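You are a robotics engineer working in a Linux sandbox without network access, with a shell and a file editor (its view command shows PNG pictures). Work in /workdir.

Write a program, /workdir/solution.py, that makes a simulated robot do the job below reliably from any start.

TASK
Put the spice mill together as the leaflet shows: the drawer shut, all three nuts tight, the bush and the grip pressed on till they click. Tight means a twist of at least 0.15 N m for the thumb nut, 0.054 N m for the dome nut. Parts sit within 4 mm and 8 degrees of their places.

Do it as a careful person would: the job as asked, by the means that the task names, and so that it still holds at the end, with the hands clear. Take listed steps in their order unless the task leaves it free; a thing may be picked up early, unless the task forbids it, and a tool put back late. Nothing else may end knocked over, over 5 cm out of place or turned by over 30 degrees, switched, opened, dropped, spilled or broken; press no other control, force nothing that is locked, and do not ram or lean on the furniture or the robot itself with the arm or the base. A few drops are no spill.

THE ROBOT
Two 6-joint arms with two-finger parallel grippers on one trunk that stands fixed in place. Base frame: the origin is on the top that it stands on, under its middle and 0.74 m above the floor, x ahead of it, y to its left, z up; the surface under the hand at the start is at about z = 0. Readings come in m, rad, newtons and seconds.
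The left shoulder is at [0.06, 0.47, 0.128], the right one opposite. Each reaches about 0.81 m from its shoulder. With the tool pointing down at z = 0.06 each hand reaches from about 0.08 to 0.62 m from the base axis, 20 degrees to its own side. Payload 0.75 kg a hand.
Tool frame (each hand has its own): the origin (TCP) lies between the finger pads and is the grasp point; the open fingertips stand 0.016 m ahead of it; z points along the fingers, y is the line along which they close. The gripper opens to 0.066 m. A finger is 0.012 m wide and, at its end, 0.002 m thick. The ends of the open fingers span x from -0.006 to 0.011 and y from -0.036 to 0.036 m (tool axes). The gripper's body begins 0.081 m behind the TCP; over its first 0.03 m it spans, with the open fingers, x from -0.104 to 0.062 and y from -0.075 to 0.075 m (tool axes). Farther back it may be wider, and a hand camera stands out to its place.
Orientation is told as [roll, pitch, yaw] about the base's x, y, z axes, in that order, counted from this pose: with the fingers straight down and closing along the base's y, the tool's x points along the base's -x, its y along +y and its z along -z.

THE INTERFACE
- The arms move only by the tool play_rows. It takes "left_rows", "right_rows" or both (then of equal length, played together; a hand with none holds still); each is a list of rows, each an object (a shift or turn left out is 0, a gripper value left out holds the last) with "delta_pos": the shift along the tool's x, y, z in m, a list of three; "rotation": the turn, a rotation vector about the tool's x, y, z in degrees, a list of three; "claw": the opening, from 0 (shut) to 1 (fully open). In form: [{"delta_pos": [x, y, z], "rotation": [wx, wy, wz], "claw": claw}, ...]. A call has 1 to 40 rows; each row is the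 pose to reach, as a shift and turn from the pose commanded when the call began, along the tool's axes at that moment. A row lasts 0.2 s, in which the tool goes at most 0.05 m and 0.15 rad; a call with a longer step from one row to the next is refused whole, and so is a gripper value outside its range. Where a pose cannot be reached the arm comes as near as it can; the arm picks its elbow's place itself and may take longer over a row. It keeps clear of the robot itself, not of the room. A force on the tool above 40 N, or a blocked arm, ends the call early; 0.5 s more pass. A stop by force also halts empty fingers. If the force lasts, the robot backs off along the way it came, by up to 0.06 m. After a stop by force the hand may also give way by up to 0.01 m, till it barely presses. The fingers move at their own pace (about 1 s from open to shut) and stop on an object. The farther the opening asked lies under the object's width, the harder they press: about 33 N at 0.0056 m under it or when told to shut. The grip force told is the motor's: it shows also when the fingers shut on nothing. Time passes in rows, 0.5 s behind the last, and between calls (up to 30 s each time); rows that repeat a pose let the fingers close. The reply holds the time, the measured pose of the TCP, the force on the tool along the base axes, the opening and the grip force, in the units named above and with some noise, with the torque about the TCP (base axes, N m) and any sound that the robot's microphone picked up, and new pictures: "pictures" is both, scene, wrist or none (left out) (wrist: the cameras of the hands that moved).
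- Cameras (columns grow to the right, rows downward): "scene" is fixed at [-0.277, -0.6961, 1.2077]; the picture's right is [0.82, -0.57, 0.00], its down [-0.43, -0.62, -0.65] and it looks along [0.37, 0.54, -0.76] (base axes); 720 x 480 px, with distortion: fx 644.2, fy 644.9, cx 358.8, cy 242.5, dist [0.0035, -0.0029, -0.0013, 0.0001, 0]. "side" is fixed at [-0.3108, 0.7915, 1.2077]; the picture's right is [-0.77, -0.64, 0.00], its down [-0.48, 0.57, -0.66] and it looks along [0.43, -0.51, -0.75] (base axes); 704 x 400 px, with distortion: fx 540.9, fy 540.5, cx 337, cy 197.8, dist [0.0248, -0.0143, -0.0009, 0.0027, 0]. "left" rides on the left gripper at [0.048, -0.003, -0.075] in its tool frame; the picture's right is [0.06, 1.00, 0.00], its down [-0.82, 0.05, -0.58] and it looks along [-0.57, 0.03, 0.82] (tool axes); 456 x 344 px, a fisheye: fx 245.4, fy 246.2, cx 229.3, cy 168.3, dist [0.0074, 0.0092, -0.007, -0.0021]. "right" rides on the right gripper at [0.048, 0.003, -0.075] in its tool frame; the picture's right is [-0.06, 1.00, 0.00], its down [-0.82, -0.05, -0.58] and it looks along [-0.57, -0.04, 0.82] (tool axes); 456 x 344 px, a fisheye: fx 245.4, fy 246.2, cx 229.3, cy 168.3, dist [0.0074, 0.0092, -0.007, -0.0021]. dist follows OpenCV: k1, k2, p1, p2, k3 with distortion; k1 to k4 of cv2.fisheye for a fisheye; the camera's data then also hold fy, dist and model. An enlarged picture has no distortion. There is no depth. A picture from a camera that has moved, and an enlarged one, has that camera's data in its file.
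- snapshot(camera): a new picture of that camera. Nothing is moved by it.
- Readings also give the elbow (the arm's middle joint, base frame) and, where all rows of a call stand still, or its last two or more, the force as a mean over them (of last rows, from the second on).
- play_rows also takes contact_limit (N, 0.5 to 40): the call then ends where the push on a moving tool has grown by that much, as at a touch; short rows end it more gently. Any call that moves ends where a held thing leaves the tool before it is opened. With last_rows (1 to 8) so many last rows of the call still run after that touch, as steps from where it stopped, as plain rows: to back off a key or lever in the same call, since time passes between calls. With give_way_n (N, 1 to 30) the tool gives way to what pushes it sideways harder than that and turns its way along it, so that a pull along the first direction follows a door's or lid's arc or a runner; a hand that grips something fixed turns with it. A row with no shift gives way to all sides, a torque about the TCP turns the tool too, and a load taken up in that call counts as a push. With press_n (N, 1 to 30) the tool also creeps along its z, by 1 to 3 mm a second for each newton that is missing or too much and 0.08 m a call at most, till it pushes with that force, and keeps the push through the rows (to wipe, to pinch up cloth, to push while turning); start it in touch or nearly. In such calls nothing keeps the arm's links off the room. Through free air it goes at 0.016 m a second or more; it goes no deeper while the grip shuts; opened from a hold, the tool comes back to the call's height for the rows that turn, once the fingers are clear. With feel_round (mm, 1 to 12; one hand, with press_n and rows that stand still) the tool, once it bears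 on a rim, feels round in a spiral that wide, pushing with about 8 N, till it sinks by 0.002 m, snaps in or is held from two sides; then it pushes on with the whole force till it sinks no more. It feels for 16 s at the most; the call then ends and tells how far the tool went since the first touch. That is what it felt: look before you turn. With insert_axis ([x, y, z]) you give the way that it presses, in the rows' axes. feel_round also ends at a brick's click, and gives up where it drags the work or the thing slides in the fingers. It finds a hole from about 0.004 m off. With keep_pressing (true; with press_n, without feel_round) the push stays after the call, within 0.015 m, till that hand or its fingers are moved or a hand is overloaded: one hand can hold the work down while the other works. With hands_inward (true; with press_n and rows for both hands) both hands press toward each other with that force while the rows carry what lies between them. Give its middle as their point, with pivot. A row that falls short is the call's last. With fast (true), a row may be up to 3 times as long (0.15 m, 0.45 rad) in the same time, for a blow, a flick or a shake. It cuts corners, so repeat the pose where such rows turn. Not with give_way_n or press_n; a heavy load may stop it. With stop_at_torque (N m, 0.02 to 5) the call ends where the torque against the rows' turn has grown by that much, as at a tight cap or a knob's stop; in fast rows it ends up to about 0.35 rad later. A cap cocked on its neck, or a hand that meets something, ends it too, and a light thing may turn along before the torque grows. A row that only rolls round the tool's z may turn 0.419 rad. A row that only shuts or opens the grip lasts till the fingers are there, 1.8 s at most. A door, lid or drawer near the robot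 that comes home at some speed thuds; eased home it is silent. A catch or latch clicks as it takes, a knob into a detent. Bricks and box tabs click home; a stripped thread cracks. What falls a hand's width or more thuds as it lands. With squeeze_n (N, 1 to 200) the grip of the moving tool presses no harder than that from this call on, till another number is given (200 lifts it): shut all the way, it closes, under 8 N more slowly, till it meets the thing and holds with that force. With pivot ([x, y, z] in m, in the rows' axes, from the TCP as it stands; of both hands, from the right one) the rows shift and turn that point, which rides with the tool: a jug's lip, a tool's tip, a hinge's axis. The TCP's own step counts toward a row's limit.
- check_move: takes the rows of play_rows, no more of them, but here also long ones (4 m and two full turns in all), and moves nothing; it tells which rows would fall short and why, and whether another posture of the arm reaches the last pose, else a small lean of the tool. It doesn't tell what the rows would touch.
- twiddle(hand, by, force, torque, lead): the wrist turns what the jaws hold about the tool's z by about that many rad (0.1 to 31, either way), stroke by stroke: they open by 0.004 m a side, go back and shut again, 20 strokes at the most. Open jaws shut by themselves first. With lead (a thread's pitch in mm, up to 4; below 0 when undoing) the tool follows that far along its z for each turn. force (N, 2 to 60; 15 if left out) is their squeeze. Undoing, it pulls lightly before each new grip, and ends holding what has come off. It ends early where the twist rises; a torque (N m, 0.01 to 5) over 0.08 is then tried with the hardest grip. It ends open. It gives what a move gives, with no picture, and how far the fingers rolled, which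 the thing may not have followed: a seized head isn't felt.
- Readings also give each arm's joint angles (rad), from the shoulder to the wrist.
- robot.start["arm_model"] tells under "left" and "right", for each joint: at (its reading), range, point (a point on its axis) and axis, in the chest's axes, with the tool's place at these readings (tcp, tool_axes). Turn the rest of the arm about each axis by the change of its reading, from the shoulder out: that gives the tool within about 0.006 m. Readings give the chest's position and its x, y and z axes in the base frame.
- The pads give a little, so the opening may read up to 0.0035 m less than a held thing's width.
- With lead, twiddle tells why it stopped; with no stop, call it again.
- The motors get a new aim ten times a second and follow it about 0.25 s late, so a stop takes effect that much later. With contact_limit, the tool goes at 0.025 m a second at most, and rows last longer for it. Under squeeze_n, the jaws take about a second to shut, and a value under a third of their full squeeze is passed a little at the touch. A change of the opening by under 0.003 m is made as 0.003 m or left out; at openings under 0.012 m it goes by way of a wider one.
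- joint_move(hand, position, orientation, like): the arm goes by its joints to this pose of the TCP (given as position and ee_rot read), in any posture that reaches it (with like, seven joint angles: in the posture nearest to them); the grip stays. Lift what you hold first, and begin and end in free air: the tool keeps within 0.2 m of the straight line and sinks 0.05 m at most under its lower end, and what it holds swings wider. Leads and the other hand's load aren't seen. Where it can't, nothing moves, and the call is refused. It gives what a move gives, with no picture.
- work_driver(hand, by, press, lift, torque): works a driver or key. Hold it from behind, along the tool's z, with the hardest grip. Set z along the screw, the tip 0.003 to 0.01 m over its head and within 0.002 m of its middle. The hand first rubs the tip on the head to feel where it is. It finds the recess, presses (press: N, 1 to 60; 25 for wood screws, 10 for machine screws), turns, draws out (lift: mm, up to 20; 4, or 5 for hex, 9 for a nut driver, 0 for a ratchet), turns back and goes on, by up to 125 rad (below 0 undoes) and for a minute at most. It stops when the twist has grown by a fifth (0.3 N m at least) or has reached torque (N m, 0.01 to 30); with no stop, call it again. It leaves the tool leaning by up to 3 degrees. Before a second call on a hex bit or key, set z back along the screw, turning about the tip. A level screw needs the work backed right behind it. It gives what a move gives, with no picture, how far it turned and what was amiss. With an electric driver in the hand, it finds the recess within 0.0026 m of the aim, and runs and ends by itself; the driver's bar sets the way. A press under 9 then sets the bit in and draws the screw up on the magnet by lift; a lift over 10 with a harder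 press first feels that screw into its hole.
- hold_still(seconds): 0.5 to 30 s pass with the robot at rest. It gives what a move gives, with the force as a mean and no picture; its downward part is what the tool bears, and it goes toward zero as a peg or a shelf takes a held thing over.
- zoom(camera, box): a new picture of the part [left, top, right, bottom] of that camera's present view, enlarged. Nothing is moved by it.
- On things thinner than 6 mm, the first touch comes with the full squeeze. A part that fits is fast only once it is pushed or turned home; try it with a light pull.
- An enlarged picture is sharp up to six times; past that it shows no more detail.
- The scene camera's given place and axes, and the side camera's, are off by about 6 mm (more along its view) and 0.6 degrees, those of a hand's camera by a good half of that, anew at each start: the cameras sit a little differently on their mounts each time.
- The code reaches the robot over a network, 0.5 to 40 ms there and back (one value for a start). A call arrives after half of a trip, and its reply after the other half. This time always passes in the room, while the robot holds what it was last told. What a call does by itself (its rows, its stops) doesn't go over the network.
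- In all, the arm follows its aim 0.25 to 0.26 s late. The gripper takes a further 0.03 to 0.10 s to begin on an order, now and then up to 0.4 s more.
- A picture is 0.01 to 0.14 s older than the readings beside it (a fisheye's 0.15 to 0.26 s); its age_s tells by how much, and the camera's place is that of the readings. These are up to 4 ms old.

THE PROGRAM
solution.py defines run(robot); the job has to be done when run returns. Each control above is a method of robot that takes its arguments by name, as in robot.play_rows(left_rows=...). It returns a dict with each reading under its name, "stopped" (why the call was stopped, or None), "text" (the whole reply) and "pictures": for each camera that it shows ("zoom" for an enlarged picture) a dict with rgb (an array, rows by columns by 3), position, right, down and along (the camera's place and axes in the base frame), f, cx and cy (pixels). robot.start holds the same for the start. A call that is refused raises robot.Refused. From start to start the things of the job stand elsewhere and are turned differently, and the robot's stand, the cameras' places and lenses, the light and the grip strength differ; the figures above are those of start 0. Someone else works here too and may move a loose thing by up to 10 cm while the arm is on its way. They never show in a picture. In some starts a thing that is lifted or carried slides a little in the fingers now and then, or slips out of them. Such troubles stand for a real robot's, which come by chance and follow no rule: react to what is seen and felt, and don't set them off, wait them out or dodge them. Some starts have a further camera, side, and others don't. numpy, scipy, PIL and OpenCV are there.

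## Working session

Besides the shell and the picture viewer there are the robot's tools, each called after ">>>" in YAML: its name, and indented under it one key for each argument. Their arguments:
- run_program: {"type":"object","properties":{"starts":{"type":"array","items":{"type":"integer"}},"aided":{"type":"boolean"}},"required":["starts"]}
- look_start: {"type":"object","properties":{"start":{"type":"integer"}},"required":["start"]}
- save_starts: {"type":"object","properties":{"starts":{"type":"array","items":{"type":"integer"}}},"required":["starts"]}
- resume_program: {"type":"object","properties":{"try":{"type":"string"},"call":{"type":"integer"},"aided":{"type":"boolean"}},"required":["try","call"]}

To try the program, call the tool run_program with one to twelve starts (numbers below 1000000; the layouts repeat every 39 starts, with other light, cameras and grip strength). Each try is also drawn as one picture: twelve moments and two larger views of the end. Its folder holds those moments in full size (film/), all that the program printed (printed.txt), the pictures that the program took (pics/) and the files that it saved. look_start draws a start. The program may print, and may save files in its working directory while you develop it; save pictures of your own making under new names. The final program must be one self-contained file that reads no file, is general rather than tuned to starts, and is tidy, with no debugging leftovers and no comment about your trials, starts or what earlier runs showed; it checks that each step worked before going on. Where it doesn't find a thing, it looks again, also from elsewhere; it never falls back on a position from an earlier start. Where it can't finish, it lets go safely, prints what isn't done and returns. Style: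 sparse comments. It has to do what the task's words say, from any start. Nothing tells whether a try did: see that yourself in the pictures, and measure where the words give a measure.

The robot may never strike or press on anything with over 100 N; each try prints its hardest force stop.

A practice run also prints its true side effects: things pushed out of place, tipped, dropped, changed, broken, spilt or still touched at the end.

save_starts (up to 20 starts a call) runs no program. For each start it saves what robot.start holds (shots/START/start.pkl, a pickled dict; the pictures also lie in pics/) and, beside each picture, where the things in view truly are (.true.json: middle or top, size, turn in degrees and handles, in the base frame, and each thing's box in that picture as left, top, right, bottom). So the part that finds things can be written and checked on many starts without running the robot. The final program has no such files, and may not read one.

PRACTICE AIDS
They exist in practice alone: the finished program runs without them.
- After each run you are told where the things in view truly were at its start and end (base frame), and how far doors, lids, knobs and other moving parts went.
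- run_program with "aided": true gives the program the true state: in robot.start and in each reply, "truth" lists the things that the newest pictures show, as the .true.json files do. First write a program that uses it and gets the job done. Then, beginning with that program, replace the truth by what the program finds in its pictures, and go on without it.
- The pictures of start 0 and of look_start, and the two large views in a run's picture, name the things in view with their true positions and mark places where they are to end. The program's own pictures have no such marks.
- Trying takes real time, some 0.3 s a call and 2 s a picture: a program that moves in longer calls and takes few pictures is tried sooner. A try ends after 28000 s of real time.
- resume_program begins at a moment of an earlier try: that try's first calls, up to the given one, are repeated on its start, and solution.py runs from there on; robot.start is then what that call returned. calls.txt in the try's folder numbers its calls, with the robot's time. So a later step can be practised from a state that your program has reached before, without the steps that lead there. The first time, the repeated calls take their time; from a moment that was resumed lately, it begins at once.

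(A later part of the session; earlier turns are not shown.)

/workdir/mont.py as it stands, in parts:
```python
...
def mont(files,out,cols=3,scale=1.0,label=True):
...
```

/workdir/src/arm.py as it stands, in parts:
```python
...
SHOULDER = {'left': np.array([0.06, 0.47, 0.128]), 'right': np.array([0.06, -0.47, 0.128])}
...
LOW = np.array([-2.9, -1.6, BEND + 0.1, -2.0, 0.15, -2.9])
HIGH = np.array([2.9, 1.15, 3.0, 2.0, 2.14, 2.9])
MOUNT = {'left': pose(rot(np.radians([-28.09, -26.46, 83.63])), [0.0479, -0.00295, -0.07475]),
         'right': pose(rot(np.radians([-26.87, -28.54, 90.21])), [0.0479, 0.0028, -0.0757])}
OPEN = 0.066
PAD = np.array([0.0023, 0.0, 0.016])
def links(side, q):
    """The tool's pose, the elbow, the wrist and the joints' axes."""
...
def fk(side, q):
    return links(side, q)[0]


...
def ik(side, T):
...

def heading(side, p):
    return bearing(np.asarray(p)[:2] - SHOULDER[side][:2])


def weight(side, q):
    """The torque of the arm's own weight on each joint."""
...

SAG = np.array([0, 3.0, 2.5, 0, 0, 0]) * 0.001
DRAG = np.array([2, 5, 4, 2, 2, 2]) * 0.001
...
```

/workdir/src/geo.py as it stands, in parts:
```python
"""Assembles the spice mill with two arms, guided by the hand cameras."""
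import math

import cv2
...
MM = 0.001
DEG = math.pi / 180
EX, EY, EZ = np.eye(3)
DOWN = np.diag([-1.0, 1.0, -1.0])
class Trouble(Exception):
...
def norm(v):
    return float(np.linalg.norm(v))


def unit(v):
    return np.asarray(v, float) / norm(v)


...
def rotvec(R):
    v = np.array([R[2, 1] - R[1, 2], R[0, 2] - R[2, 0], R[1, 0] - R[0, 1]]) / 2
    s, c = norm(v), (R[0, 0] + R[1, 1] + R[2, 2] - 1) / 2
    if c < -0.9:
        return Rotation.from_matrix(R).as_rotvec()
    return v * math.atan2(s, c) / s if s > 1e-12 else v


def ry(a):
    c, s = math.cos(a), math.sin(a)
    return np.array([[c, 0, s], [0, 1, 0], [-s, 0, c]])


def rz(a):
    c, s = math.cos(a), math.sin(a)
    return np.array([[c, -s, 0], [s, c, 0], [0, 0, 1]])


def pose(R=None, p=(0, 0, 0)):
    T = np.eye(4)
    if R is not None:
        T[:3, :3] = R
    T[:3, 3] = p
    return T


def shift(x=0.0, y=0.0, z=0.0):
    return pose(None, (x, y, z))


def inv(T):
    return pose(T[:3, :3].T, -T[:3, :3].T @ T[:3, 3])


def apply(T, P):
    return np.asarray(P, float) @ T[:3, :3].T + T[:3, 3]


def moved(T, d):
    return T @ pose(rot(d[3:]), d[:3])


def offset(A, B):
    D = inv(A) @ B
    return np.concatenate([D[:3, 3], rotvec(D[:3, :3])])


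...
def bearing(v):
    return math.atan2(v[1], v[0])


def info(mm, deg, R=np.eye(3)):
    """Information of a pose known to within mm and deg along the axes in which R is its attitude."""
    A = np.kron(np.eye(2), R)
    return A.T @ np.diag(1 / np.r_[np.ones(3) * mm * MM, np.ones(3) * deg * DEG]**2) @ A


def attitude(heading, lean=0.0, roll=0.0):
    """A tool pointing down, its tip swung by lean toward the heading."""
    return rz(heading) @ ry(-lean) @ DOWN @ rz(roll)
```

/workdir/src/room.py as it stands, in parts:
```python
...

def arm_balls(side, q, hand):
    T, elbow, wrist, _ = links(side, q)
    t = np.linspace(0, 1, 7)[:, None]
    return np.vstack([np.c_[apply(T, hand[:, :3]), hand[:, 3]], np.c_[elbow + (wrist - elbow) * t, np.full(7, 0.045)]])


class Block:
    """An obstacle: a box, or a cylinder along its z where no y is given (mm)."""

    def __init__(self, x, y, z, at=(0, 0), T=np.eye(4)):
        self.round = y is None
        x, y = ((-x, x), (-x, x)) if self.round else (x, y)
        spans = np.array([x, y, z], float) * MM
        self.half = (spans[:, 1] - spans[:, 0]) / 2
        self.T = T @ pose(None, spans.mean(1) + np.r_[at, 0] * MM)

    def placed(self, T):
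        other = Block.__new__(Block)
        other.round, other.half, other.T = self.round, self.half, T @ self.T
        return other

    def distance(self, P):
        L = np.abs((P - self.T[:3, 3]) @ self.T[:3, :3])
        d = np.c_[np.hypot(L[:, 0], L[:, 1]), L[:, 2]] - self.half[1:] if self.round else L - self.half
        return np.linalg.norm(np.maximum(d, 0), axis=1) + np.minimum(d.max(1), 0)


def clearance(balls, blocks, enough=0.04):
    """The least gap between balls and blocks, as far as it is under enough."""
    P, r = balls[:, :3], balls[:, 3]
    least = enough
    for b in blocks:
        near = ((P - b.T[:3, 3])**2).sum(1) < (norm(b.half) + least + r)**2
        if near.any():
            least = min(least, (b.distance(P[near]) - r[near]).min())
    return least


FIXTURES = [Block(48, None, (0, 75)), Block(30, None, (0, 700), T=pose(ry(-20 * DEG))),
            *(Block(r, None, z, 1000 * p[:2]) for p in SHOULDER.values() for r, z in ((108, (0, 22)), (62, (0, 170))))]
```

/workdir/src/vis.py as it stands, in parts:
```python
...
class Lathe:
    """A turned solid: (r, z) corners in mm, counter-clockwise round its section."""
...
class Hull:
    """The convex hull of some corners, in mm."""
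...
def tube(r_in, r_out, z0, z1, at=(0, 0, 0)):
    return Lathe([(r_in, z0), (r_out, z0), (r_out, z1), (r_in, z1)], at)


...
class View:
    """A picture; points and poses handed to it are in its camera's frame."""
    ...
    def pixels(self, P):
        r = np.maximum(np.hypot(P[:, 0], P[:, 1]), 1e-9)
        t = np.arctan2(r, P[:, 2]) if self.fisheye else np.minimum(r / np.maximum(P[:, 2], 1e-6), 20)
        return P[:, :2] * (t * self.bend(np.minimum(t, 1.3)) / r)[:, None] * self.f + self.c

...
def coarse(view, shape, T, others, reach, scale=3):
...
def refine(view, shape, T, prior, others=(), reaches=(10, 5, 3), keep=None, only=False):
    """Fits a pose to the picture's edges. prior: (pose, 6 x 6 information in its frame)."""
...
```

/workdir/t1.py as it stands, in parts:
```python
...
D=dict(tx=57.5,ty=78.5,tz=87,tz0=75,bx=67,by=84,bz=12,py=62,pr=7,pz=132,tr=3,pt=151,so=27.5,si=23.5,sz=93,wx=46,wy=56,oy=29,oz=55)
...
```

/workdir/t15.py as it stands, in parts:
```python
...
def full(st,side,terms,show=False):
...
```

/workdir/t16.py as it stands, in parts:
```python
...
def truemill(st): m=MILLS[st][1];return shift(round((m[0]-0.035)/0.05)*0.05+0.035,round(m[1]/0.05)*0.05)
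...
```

View /workdir/v/a.png

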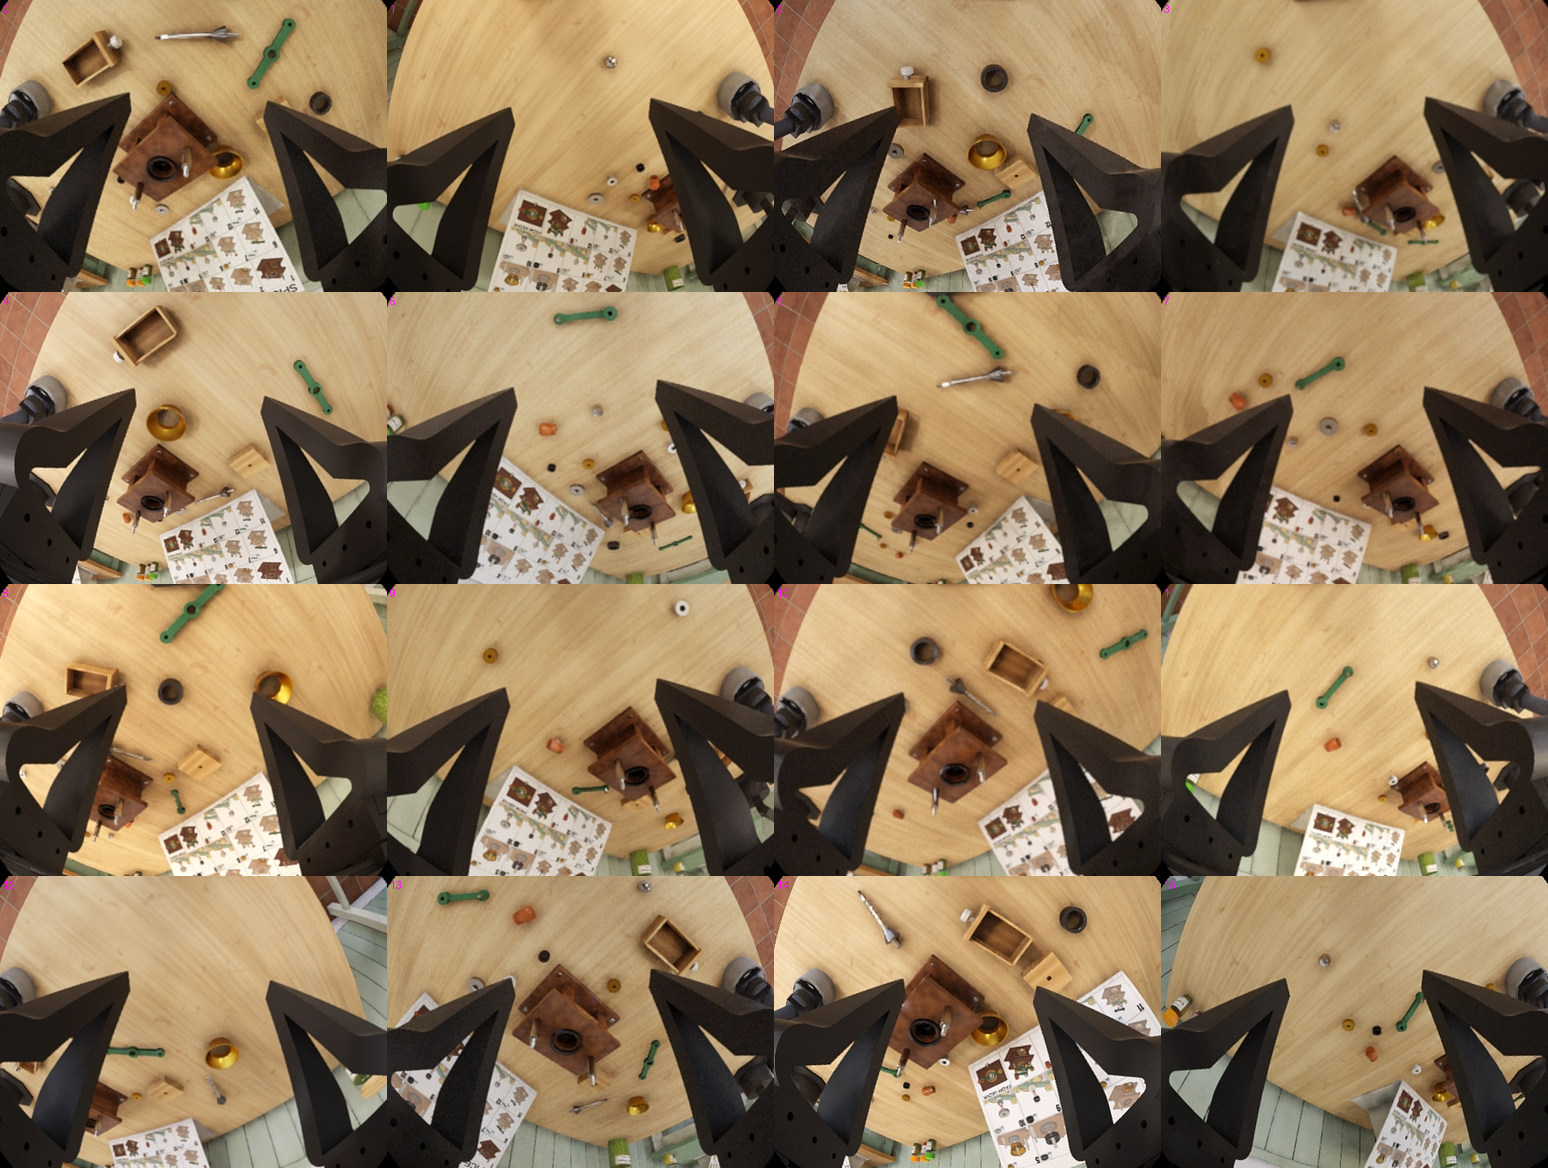

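```bash
cd /workdir && mkdir -p old && mv t1.py t2.py t3.py t4.py t5.py t6.py t7.py t8.py t13.py t14.py t15.py old/ 2>/dev/null; cp src/arm.py old/arm_v1.py; cp src/room.py old/room_v1.py; cp exp/log.py old/log_v1.py; mv src/base0.py src/vis0.py old/
python3 - <<'EOF'
s=open('/workdir/src/geo.py').read()
s=s.replace("import math\n","import itertools\nimport math\n")
open('/workdir/src/geo.py','w').write(s)
s=open('/workdir/src/arm.py').read()
head=s[:s.index("SAG = np.array")]
tail='''GIVE = np.array([2.8, 2.8, 2.1, 8.0, 6.6, 8.0]) * 0.001
SAG = np.array([0, 2.8, 2.1, 0, 6.6, 0]) * 0.001
DRAG = np.array([2.2, 5.8, 8, 3, 2.7, 4]) * 0.001
DRAG_BY_LOAD = np.array([0, 1.0, 0, 0, 0, 0]) * 0.001
SUBSETS = np.array(list(itertools.product((0.0, 1.0), repeat=6)))


def fingers(opening):
    """The two blades and their two carriers, as the camera sees them."""
    y = opening * 500 + 0.6
    carrier = ((27.8, -52), (26.4, -47.5), (22.7, -44.5), (-26.7, -52), (-21.7, -40), (16.3, -40), (-21.7, -85), (24.3, -85))
    blades = [Hull([(x, s * (y + t), 16) for x in (-2.9, 7.5) for t in (0, 1)]
                   + [(x, s * (y + t), -40) for x in (-20.2, 20.3) for t in (4.45, 21)]) for s in (1, -1)]
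    return blades + [Hull([(x, s * (y + t), z) for x, z in carrier for t in (5.5, 22)]) for s in (1, -1)]


def root(H, mm, deg):
    return np.linalg.cholesky(np.linalg.inv(np.linalg.inv(H) + np.linalg.inv(info(mm, deg)))).T


class Arm:
    """Joint vectors are true angles, the readings plus self.zero; poses are in the room's frame."""

    def __init__(self, robot, side):
        self.robot, self.side = robot, side
        self.base, self.zero, self.mount = np.eye(4), np.zeros(6), MOUNT[side]
        self.sent = self.wide = self.held = None
        self.way, self.lag = np.zeros(6), np.zeros((2, 6))
        self.mounts, self.sights = [], []
        self.take(robot.start)

    @property
    def q(self):
        return self.read + self.zero

    @property
    def aim(self):
        return self.sent + self.zero

    @property
    def T(self):
        return self.at(self.q)

    @property
    def camera(self):
        return self.T @ self.mount

    def at(self, q):
        return self.base @ fk(self.side, q)

    def solve(self, T):
        return ik(self.side, inv(self.base) @ T)

    def heading(self, p):
        return bearing(np.asarray(p)[:2] - apply(self.base, SHOULDER[self.side])[:2])

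    def jacobian(self, q, point):
        return np.kron(np.eye(2), self.base[:3, :3]) @ jacobian(self.side, q, apply(inv(self.base), point))

    def take(self, reply):
        s = self.side
        q = np.delete(np.array(reply[s + '_joint angles'], float), 2)
        R = Rotation.from_euler('xyz', reply[s + '_ee_rot']).as_matrix() @ DOWN
        T = fk(s, q)
        w = np.array([1e4] * 3 + [1e3] * 3)
        e = np.r_[reply[s + '_position'] - T[:3, 3], rotvec(R @ T[:3, :3].T)] * w
        J = jacobian(s, q, T[:3, 3]) * w[:, None]
        self.read = q + np.linalg.solve(J.T @ J + np.eye(6) / 0.0015**2, J.T @ e)
        self.opening = reply[s + '_opening']
        self.force, self.torque = np.array(reply[s + '_contact_force']), np.array(reply[s + '_torque'])
        self.stopped, self.text = reply['stopped'], reply['text']

    def lead(self, q, way):
        """How far the aim has to lie from q for joints that arrive there moving this way."""
        load = weight(self.side, q)
        return -SAG * load + way * (DRAG + DRAG_BY_LOAD * np.abs(load))

    def hold(self):
        """Aims at the present posture, so that the aim is known again."""
        self.sent = self.read + self.lead(self.q, 0)
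        self.way, self.lag = np.zeros(6), np.zeros((2, 6))
        T = fk(self.side, self.sent)
        angles = Rotation.from_matrix(T[:3, :3] @ DOWN.T).as_euler('xyz')
        self.take(self.robot.joint_move(hand=self.side, position=T[:3, 3].tolist(), orientation=angles.tolist(),
                                        like=np.insert(self.sent, 2, 0).tolist()))

    def send(self, aims, speed=1.0, claw=None, rest=0, **options):
        """Plays the way through these joint aims; tells whether it got to the end."""
        path, last = [], self.sent
        for aim in aims:
            aim = aim - self.zero
            probes = [fk(self.side, last + (aim - last) * t) for t in np.linspace(0, 1, 7)]
            steps = [offset(a, b) for a, b in zip(probes, probes[1:])]
            n = max(1, math.ceil(6 * max(max(norm(d[:3]) / 0.046, norm(d[3:]) / 0.14) for d in steps) / speed))
            path += [last + (aim - last) * (i + 1) / n for i in range(n)]
            last = aim
        path += [last] * rest
        while path:
            back = inv(fk(self.side, self.sent))
            rows = [back @ fk(self.side, q) for q in path[:40]]
            rows = [{'delta_pos': D[:3, 3].tolist(), 'rotation': np.degrees(rotvec(D[:3, :3])).tolist()} for D in rows]
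            if claw is not None:
                rows[0]['claw'] = float(np.clip(claw / OPEN, 0, 1))
            self.take(self.robot.play_rows(**{self.side + '_rows': rows}, **options))
            if self.stopped:
                why = self.stopped
                self.hold()
                self.stopped = why
                return False
            self.sent, path = path[:40][-1], path[40:]
        return True

    def leads(self, q, way):
        return self.lead(q, way) + np.where(way > 0, self.lag[1], self.lag[0]) * np.abs(way)

    def go(self, path, **options):
        """Moves through these postures, allowing for sag and friction."""
        before = last = self.q
        if np.abs(path[-1] - last).max() > 0.3:
            self.lag = np.zeros((2, 6))
        aims = [self.aim]
        for q in path:
            way = np.sign(q - last) * (np.abs(q - last) > 1e-4)
            aims.append(np.where(way == 0, aims[-1], q + self.leads(q, way)))
            before, last = last, q
        if not self.send(aims[1:], **options):
            return False
        stuck = (self.q - before) * way < 0.2 * np.abs(last - before)
        miss = np.clip(last - self.q + stuck * way * 0.0007, -0.012, 0.012)
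        self.lag = np.clip(self.lag + np.array([way < 0, way > 0]) * miss, -0.015, 0.015)
        self.way = np.where((way == 0) | stuck, self.way, way)
        return True

    def error(self, T, point):
        """What a point of the tool lacks in place and attitude, along the room's axes."""
        now = self.T
        return np.r_[apply(T, point) - apply(now, point), rotvec(T[:3, :3] @ now[:3, :3].T)]

    def settle(self, T, point=PAD, within=(0.5, 0.7, 0.7), tries=8):
        """Works the tool to within (mm across, mm in height, degrees), sparing joints that would have to reverse."""
        scale = np.array([within[0] * MM] * 2 + [within[1] * MM] + [within[2] * DEG] * 3)
        for _ in range(tries):
            e = self.error(T, point) / scale
            if max(norm(e[:2]), abs(e[2]), norm(e[3:])) < 1:
                return True
            J = self.jacobian(self.q, apply(self.T, point)) / scale[:, None]
            A = J * SUBSETS[:, None]
            dq = np.linalg.solve(A.transpose(0, 2, 1) @ A + np.eye(6) / 0.03**2, (e @ A)[..., None])[..., 0]
            doubt = SUBSETS * (np.where(dq * self.way > 0, 0.00015, 0.0005) + 0.1 * np.abs(dq))
            cost = ((dq @ J.T - e)**2).sum(1) + doubt**2 @ (J**2).sum(0)
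            if not self.go([self.q + dq[1 + cost[1:].argmin()]], speed=0.3):
                return False
        return False

    def line(self, T, start=None):
        """The postures along a straight way to T."""
        start = self.T if start is None else start
        d = offset(start, T)
        n = max(1, math.ceil(max(norm(d[:3]) / 0.02, norm(d[3:]) / 0.14)))
        path = [self.solve(moved(start, d * (i + 1) / n)) for i in range(n)]
        if any(q is None for q in path):
            raise Trouble('a pose is out of reach')
        return path

    def claw(self, opening, **options):
        self.send([self.aim], claw=opening, **options)

    def wait(self, seconds=0.5):
        self.take(self.robot.hold_still(seconds=seconds))

    def hand(self):
        return fingers(self.opening), inv(self.mount)

    def snapshot(self):
        self.wide = View(self.robot.snapshot(camera=self.side)['pictures'][self.side])
        return self.wide

    def zoom(self, points, margin=0.0):
        """An enlarged picture that holds these points of the room."""
        P = apply(inv(self.camera), points)
        px = self.wide.pixels(P)
        lo, hi = px.min(0), px.max(0)
        size = np.array([self.wide.w, self.wide.h]) - 1
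        half = np.clip((hi - lo).max() / 2 + margin * self.wide.f[0] / norm(P.mean(0)), 28, 160)
        mid = np.clip((lo + hi) / 2, half, size - half)
        box = np.r_[mid - half, mid + half].round().astype(int).tolist()
        return View(self.robot.zoom(camera=self.side, box=box)['pictures']['zoom'])

    def gaze(self, target, azimuth, slant, distance, roll=0.0):
        """The tool pose whose camera sees the target in the upper half of its picture."""
        R = attitude(azimuth, slant - 22 * DEG, roll)
        eye = np.asarray(target) - distance * R @ ry(-22 * DEG) @ EZ
        return pose(R, eye - R @ self.mount[:3, 3])

    def see_fingers(self, view):
        """Measures how the camera sits on the hand from the outline of the open fingers."""
        shape, nominal = fingers(self.opening), inv(MOUNT[self.side])
        blades, carriers, fits = shape[:2], shape[2:], []
        for dz in np.arange(-12, 13, 4) * MM:
            T0 = shift(z=-dz) @ nominal
            T = pose(T0[:3, :3], coarse(view, blades, T0, [(carriers, T0)], 35, 2)[0][:3, 3])
            fits.append(refine(view, blades, T, (nominal, info(6, 0.4)), [(carriers, T)], (6, 3, 2), only=True))
        self.mounts.append(max(fits, key=lambda fit: fit[2]))
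        best = sorted(self.mounts, key=lambda fit: -fit[2])[:3]
        self.mount = moved(MOUNT[self.side], np.median([offset(MOUNT[self.side], inv(T)) for T, _, _ in best], 0))
        self.finger_fit = inv(self.mount), root(best[0][1], 0.3, 0.2)

    def calibrate(self, nominal):
        """Fits base, joint zeros and camera mount to the sights of the mill; returns the sights' misfits."""
        S = shift(*SHOULDER[self.side])
        spread = np.r_[np.array([20, 20, 3]) * MM, np.array([0.3, 0.3, 3, 0.2, 0.2, 3, 2, 5]) * DEG, [5 * MM] * 3, [0.4 * DEG] * 3]

        def misfit(x):
            self.base, self.zero = nominal @ moved(S, x[:6]) @ inv(S), np.r_[0, x[6:11]]
            self.mount = moved(MOUNT[self.side], x[11:])
            rows = [A @ offset(T, inv(self.at(read + self.zero) @ self.mount)) for read, T, A in self.sights]
            return np.concatenate([*rows, self.finger_fit[1] @ offset(self.finger_fit[0], inv(self.mount)), x / spread])

        x = np.zeros(17)
        for k in range(7):
            r = misfit(x)
            J = np.stack([misfit(x + 1e-6 * e) - r for e in np.eye(17)], 1) / 1e-6
            w = np.r_[1 / np.sqrt(1 + r[:-17]**2 / (4 if k > 1 else 1e4)), np.ones(17)]
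            x = x - np.linalg.solve((J.T * w) @ J, J.T @ (w * r))
        return np.linalg.norm(misfit(x)[:6 * len(self.sights)].reshape(-1, 6), axis=1)
'''
head=head.replace('''def heading(side, p):
    return bearing(np.asarray(p)[:2] - SHOULDER[side][:2])


''','')
open('/workdir/src/arm.py','w').write(head+tail)

s=open('/workdir/src/room.py').read()
s=s[:s.index("def arm_balls")]+'''class Block:
    """An obstacle: a box, or a cylinder along its z where no y is given (mm)."""

    def __init__(self, x, y, z, at=(0, 0), T=np.eye(4)):
        self.round = y is None
        x, y = ((-x, x), (-x, x)) if self.round else (x, y)
        spans = np.array([x, y, z], float) * MM
        self.half = (spans[:, 1] - spans[:, 0]) / 2
        self.T = T @ pose(None, spans.mean(1) + np.r_[at, 0] * MM)

    def placed(self, T):
        other = Block.__new__(Block)
        other.round, other.half, other.T = self.round, self.half, T @ self.T
        return other

    def distance(self, P):
        L = np.abs((P - self.T[:3, 3]) @ self.T[:3, :3])
        d = np.c_[np.hypot(L[:, 0], L[:, 1]), L[:, 2]] - self.half[1:] if self.round else L - self.half
        return np.linalg.norm(np.maximum(d, 0), axis=1) + np.minimum(d.max(1), 0)

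    def points(self):
        x, y, z = (np.linspace(-h, h, math.ceil(h / 0.008) + 1) for h in self.half)
        a = np.arange(12) * math.pi / 6
        flat = np.c_[np.cos(a), np.sin(a)] * x[-1] if self.round else itertools.product(x, y)
        return apply(self.T, [(*p, h) for p in flat for h in z])


def clearance(balls, blocks, enough=0.04):
    """The least gap between balls and blocks, as far as it is under enough."""
    P, r = balls[:, :3], balls[:, 3]
    apart = np.linalg.norm(P - np.array([b.T[:3, 3] for b in blocks])[:, None], axis=2) - r
    apart -= np.linalg.norm([b.half for b in blocks], axis=1)[:, None]
    least = enough
    for i in np.flatnonzero(apart.min(1) < enough):
        near = apart[i] < least
        if near.any():
            least = min(least, (blocks[i].distance(P[near]) - r[near]).min())
    return least


def bar(a, b, radius):
    axis = unit(b - a)
    turn = rz(bearing(axis)) @ ry(math.acos(np.clip(axis[2], -1, 1)))
    return Block(radius, None, (-radius / 2, norm(b - a) / MM + radius / 2), T=pose(turn, a))


def arm_balls(arm, q, hand):
    T, elbow, wrist, _ = links(arm.side, q)
    T, (elbow, wrist) = arm.base @ T, apply(arm.base, [elbow, wrist])
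    t = np.linspace(0, 1, 7)[:, None]
    return np.vstack([np.c_[apply(T, hand[:, :3]), hand[:, 3]], np.c_[elbow + (wrist - elbow) * t, np.full(7, 0.045)]])


def arm_blocks(arm):
    _, elbow, wrist, _ = links(arm.side, arm.q)
    shoulder, elbow, wrist = apply(arm.base, [SHOULDER[arm.side], elbow, wrist])
    reach = arm.opening * 500 + 24
    hand = [Block((-28, 28), (-reach, reach), (-81, -30)), Block((-16, 18), (12 - reach, reach - 12), (-30, 16)),
            Block((-117, 66), (-31, 31), (-148, -68)), Block((-26, 26), (-76, 76), (-112, -80)), Block(42, None, (-240, -110))]
    return [bar(shoulder, elbow, 70), bar(elbow, wrist, 48)] + [b.placed(arm.T) for b in hand]


TABLE = Block((-2000, 2000), (-2000, 2000), (-500, 0))
FIXTURES = [Block(54, None, (0, 80)), Block(36, None, (0, 700), T=pose(ry(-20 * DEG))),
            *(Block(r, None, z, 1000 * p[:2]) for p in SHOULDER.values() for r, z in ((108, (0, 22)), (62, (0, 170))))]


def route(arm, goal, blocks, hand, margin=0.02):
    """Postures that take the arm to the goal, clear of the blocks."""
    start = arm.q
    gap = lambda q: clearance(arm_balls(arm, q, hand), blocks, margin)
    ends = [(arm.at(q)[:3, 3], gap(q) - 0.002) for q in (start, goal)]
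    length = lambda a, b: np.abs(a - b) @ [0.5, 0.5, 0.4, 0.15, 0.2, 0.1]

    def free(a, b):
        for t in np.linspace(0, 1, math.ceil(length(a, b) / 0.02) + 2)[1:-1]:
            q = a + (b - a) * t
            p = arm.at(q)[:3, 3]
            if gap(q) < min(margin, *(least + 0.2 * norm(p - end) for end, least in ends)):
                return False
        return True

    if free(start, goal):
        return [goal]
    chance = np.random.default_rng(0)
    raised = [arm.solve(shift(z=h) @ arm.at(q)) for q in (start, goal) for h in (0.03, 0.07, 0.13)]
    mixed = [start + (goal - start) * chance.random() + chance.normal(0, [0.2, 0.35, 0.3, 0.15, 0.3, 0.15]) for _ in range(150)]
    vias = [q for q in raised + mixed if q is not None and np.all(q > LOW) and np.all(q < HIGH) and gap(q) >= margin]
    vias.sort(key=lambda q: length(start, q) + length(q, goal))
    outs, ins = [], []
    for via in vias:
        out, back = free(start, via), free(via, goal)
        if out and back:
            return [via, goal]
        pairs = [(via, b) for b in ins[:8]] if out else [(a, via) for a in outs[:8]] if back else []
        for a, b in pairs:
            if free(a, b):
                return [a, b, goal]
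        (outs if out else ins if back else []).append(via)
    raise Trouble('no free way for the %s arm' % arm.side)
'''
open('/workdir/src/room.py','w').write(s)
EOF
cat > src/parts.py <<'EOF'


# ---------------------------------------------------------------- the parts

POSTS = (62, -62)
FRAME = [box((-58, 58), (-79, 79), (76, 88)), tube(23.1, 28, 88, 94.5)]
FRAME += [Lathe([(0, 88), (6.85, 88), (6.85, 132.3), (2.7, 132.3), (2.7, 150.4), (1.7, 151.4), (0, 151.4)], (0, y, 0), soft=(4, 5)) for y in POSTS]
FRAME += [box((-47, 47), (s * 29.3, s * 57.5), (12, 76)) for s in (1, -1)]
FRAME += [Lathe([(0, 12), (4, 12), (4, 14.7), (0, 14.7)], (x, y, 0), soft=(2,)) for x in (54, -54) for y in (72, -72)]
PLINTH = [box((-67, 67), (-84, 84), (0, 12))]
FRAME_BLOCKS = [Block((-67, 67), (-84, 84), (0, 14)), Block((-47, 47), (-58, 58), (0, 88)), Block((-58, 58), (-79, 79), (76, 88)),
                Block(28, None, (88, 94.5))] + [Block(r, None, (88, z), (0, y)) for y in POSTS for r, z in ((7, 132.3), (3, 151.4))]


def turns(n):
    return [pose(rz(2 * math.pi * i / n)) for i in range(n)]


def pinch(point, R, depth):
    """The tool's pose that has the point (mm) so deep between the fingertips."""
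    return pose(R, np.array(point) * MM - R @ (PAD - depth * MM * EZ))


def astride(point, floor, best, azimuth=0, leans=(0, 5, 10, 15, 20, 25, 30, 40)):
    """Grasps from above with the fingertips just over the floor, each with a cost."""
    return [(pinch(point, attitude(azimuth * DEG, lean * DEG), (point[2] - floor - 5.2 * abs(math.sin(lean * DEG))) / math.cos(lean * DEG)),
             abs(lean - best) / 10) for lean in leans]


def crosswise(heights, depths, best):
    """Grasps that suit a part both lying and upright."""
    return [(pinch((0, 0, z), attitude(0, lean * DEG), depth), abs(lean - best) / 15 + i / 2 + j / 2)
            for lean in (-70, -60, -50, -40, -30, 40, 50, 60, 70, 80) for i, z in enumerate(heights) for j, depth in enumerate(depths)]


def lying(tilt, middle, height):
    return shift(z=height * MM) @ pose(ry(tilt * DEG)) @ shift(z=-middle * MM)


class Kind:
    def __init__(self, name, shape, blocks, width, grasps, rest=np.eye(4), round=True):
        self.name, self.shape, self.blocks, self.width, self.grasps = name, shape, blocks, width * MM, grasps
        self.rest, self.round = rest, round
        self.points = np.vstack([b.points() for b in blocks])
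        self.middle = (self.points.min(0) + self.points.max(0)) / 2
        self.radius = np.linalg.norm(self.points - self.middle, axis=1).max()


def turned(name, profile, width, grasps, soft=(), **more):
    r, z = np.max(profile, 0)
    more.setdefault('blocks', [Block(r, None, (0, z))])
    return Kind(name, [Lathe(profile, soft=soft)], width=width, grasps=grasps, **more)


DRAWER = Kind(
    'drawer',
    [box((-7.8, 0), (-32.3, 32.3), (0, 42.5)), box((79.8, 83.6), (-25.7, 25.7), (0, 38.4)), box((0, 83.6), (-25.7, 25.7), (0, 3)),
     Lathe([(0, 0), (4.9, 0), (4.9, 11), (10, 11), (10, 21.6), (0, 21.6)], (-7.8, 0, 22.3), ry(-90 * DEG))]
    + [box((0, 70), (s * 23.6, s * 27.4), (0, 38.4)) for s in (1, -1)]
    + [Hull([(x, s * (y - t), z) for x, y in ((70, 27.4), (83.6, 25.7)) for t in (0, 3.8) for z in (0, 38.4)]) for s in (1, -1)],
    [Block((-8, 0), (-32.3, 32.3), (0, 42.5)), Block((0, 84), (-27.5, 27.5), (0, 38.5)), Block((-29.5, -8), (-10, 10), (12, 32))],
    20, astride((-24, 0, 22.3), 10, 20), round=False)
SPINDLE = turned(
    'spindle', [(0, 0), (2.2, 0), (3.25, 1), (3.25, 20.7), (14.7, 20.7), (6.9, 42.7), (4.67, 42.7), (4.67, 116.3), (3.7, 116.3), (3.7, 126.4),
                (3.1, 126.4), (3.1, 135.5), (2.1, 136.5), (0, 136.5)], 9.4, crosswise((90, 105, 75), (5, 3), -50), soft=(2, 11),
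    blocks=[Block(3.3, None, (0, 21)), Block(14.7, None, (21, 28)), Block(11, None, (28, 43)), Block(4.7, None, (43, 137))],
    rest=lying(96, 68.5, 10.5))
RING = turned('ring', [(16.4, 0), (22.4, 0), (22.4, 18.7), (16.4, 18.7)], 44.8, astride((0, 0, 14.5), 8.5, 25))
HOPPER = turned(
    'hopper', [(22.8, 0), (25, 0), (25, 15), (39.2, 35.3), (36.6, 35.3), (22.8, 15)], 2.5,
    [(pinch((-33.5, 0, 29), attitude(0, 35 * DEG, s * 90 * DEG) @ ry(a * DEG), 8), abs(a) / 20) for s in (1, -1) for a in (0, -20, 20)],
    blocks=[Block(25, None, (0, 15)), Block(33, None, (15, 26)), Block(39.3, None, (26, 35.3))])
BRIDGE = Kind(
    'bridge',
    [tube(7.85, 13.9, 0, 10.8)] + [s for k in (1, -1) for s in (tube(3.64, 10.9, 0, 9.2, (k * 62, 0, 0)), box((k * 12, k * 53.6), (-7.25, 7.25), (0, 9.2)))],
    [Block((-62, 62), (-7.3, 7.3), (0, 9.2)), Block(13.9, None, (0, 11)), Block(11, None, (0, 9.2), (62, 0)), Block(11, None, (0, 9.2), (-62, 0))],
    14.5, astride((-26, 0, 6), 1.5, 20) + [(G, cost + 3) for G, cost in astride((30, 0, 6), 1.5, 0, leans=(0, -10))], round=False)
THUMB_NUT = turned('thumb nut', [(3.4, 0), (7, 0), (7, 4.4), (13.35, 4.4), (13.35, 14), (3.4, 14)], 26.7, astride((0, 0, 9.5), 3, 0))
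BUSH = turned('bush', [(5.25, 0), (7.5, 0), (7.5, 7.7), (12.5, 7.7), (12.5, 16.6), (5.25, 16.6)], 25, astride((0, 0, 13), 8.5, 15))
SPACER = turned('spacer', [(5.5, 0), (9.95, 0), (9.95, 11), (6.5, 11), (5.5, 9.8)], 19.9, astride((0, 0, 7), 1.5, 15))
COLLAR = turned('collar', [(5.55, 0), (19.85, 0), (19.85, 8.6), (6.55, 8.6), (5.55, 7.4)], 39.7, astride((0, 0, 5.5), 1.5, 15))
CRANK = Kind(
    'crank',
    [Lathe([(5.2, 0), (11.9, 0), (11.9, 11), (5.2, 11)], soft=(0, 3)), box((10, 73), (-5.55, 5.55), (0, 7.8)),
     Lathe([(0, 0), (9.9, 0), (9.9, 7.8), (2.95, 7.8), (2.95, 22.6), (2, 23.6), (0, 23.6)], (80.4, 0, 0), soft=(4,))],
    [Block(12, None, (0, 11)), Block((0, 80), (-5.6, 5.6), (0, 8)), Block(10, None, (0, 8), (80.4, 0)), Block(3, None, (0, 23.6), (80.4, 0))],
    11.1, astride((24, 0, 5), 1.5, 15, 180) + [(G, cost + 1) for G, cost in astride((26, 0, 5), 1.5, 0, leans=(0, 10, 20))], round=False)
DOME_NUT = turned('dome nut', [(0, 0), (10.76, 0), (10.76, 12), (8.9, 12), (8.9, 14), (6, 17.5), (0, 19)], 21.5, astride((0, 0, 7.5), 1.5, 0), soft=(4, 5))
GRIP = turned('grip', [(2.8, 0), (10.5, 0), (12.6, 15), (13.9, 26.7), (11.2, 33.1), (0, 33.1), (0, 15), (2.8, 15)], 27.6,
              crosswise((24,), (7, 4), -50), soft=(2, 3), rest=lying(85, 17, 13))
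WOOD = Kind('spindle block', [box((-35, 35), (-35, 35), (0, 22))], [Block((-35, 35), (-35, 35), (0, 22))], 70, [], round=False)
KINDS = [DRAWER, SPINDLE, RING, HOPPER, BRIDGE, THUMB_NUT, BUSH, SPACER, COLLAR, CRANK, DOME_NUT, GRIP, WOOD]


class Part:
    def __init__(self, kind, T):
        self.kind, self.T = kind, T
        self.fitted = False

    @property
    def middle(self):
        return apply(self.T, self.kind.middle)

    def blocks(self):
        return [b.placed(self.T) for b in self.kind.blocks]
EOF
python3 -c "
from dev import *
g=load('src/geo.py','src/vis.py','src/arm.py','src/room.py','src/parts.py'); print([(k.name,len(k.points),round(k.radius,3)) for k in g['KINDS']])"
```

```text
[('drawer', 215, np.float64(0.067)), ('spindle', 168, np.float64(0.069)), ('ring', 36, np.float64(0.024)), ('hopper', 72, np.float64(0.043)), ('bridge', 108, np.float64(0.073)), ('thumb nut', 24, np.float64(0.015)), ('bush', 36, np.float64(0.015)), ('spacer', 24, np.float64(0.011)), ('collar', 24, np.float64(0.02)), ('crank', 108, np.float64(0.053)), ('dome nut', 36, np.float64(0.014)), ('grip', 48, np.float64(0.022)), ('spindle block', 108, np.float64(0.051))]
```

```bash
cd /workdir
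cat > /tmp/a.py <<'EOF'
import sys; sys.path.insert(0,'/workdir')
from t16 import *
from t17 import mill2,D
ims=[]
for st,side,k in ((13,'left',2),(27,'right',2),(35,'left',4),(27,'right',4)):
    rows=out[st,side][1];fin=max(out[st,side][0],key=lambda m:m[0]);W=truemill(st)
    L=[l for l in pickle.load(open(f'runs/010_start{st}/log.pkl','rb')) if l['tag']=='mill' and l['side']==side]
    k=min(k,len(L)-1);v=View(L[k]['pic']);T=rows[k]['T']
    g=(255*(v.rgb/255.)**0.55).astype(np.uint8); im=cv2.resize(g,None,fx=1.7,fy=1.7,interpolation=cv2.INTER_CUBIC)
    pts=[(-47,y,z) for y in(-29.3,29.3) for z in (12,40,50,60)]+[(0,0,z) for z in (56,66,76,88)]
    for p in v.pixels(apply(T,np.array(pts)*MM)): cv2.circle(im,tuple(((p+.5)*1.7).astype(int)),2,(0,255,0),-1)
    ims.append(im)
mont(ims,'v/a.png',2,1)
EOF
python3 /tmp/a.py
```

```text
(no output)
```

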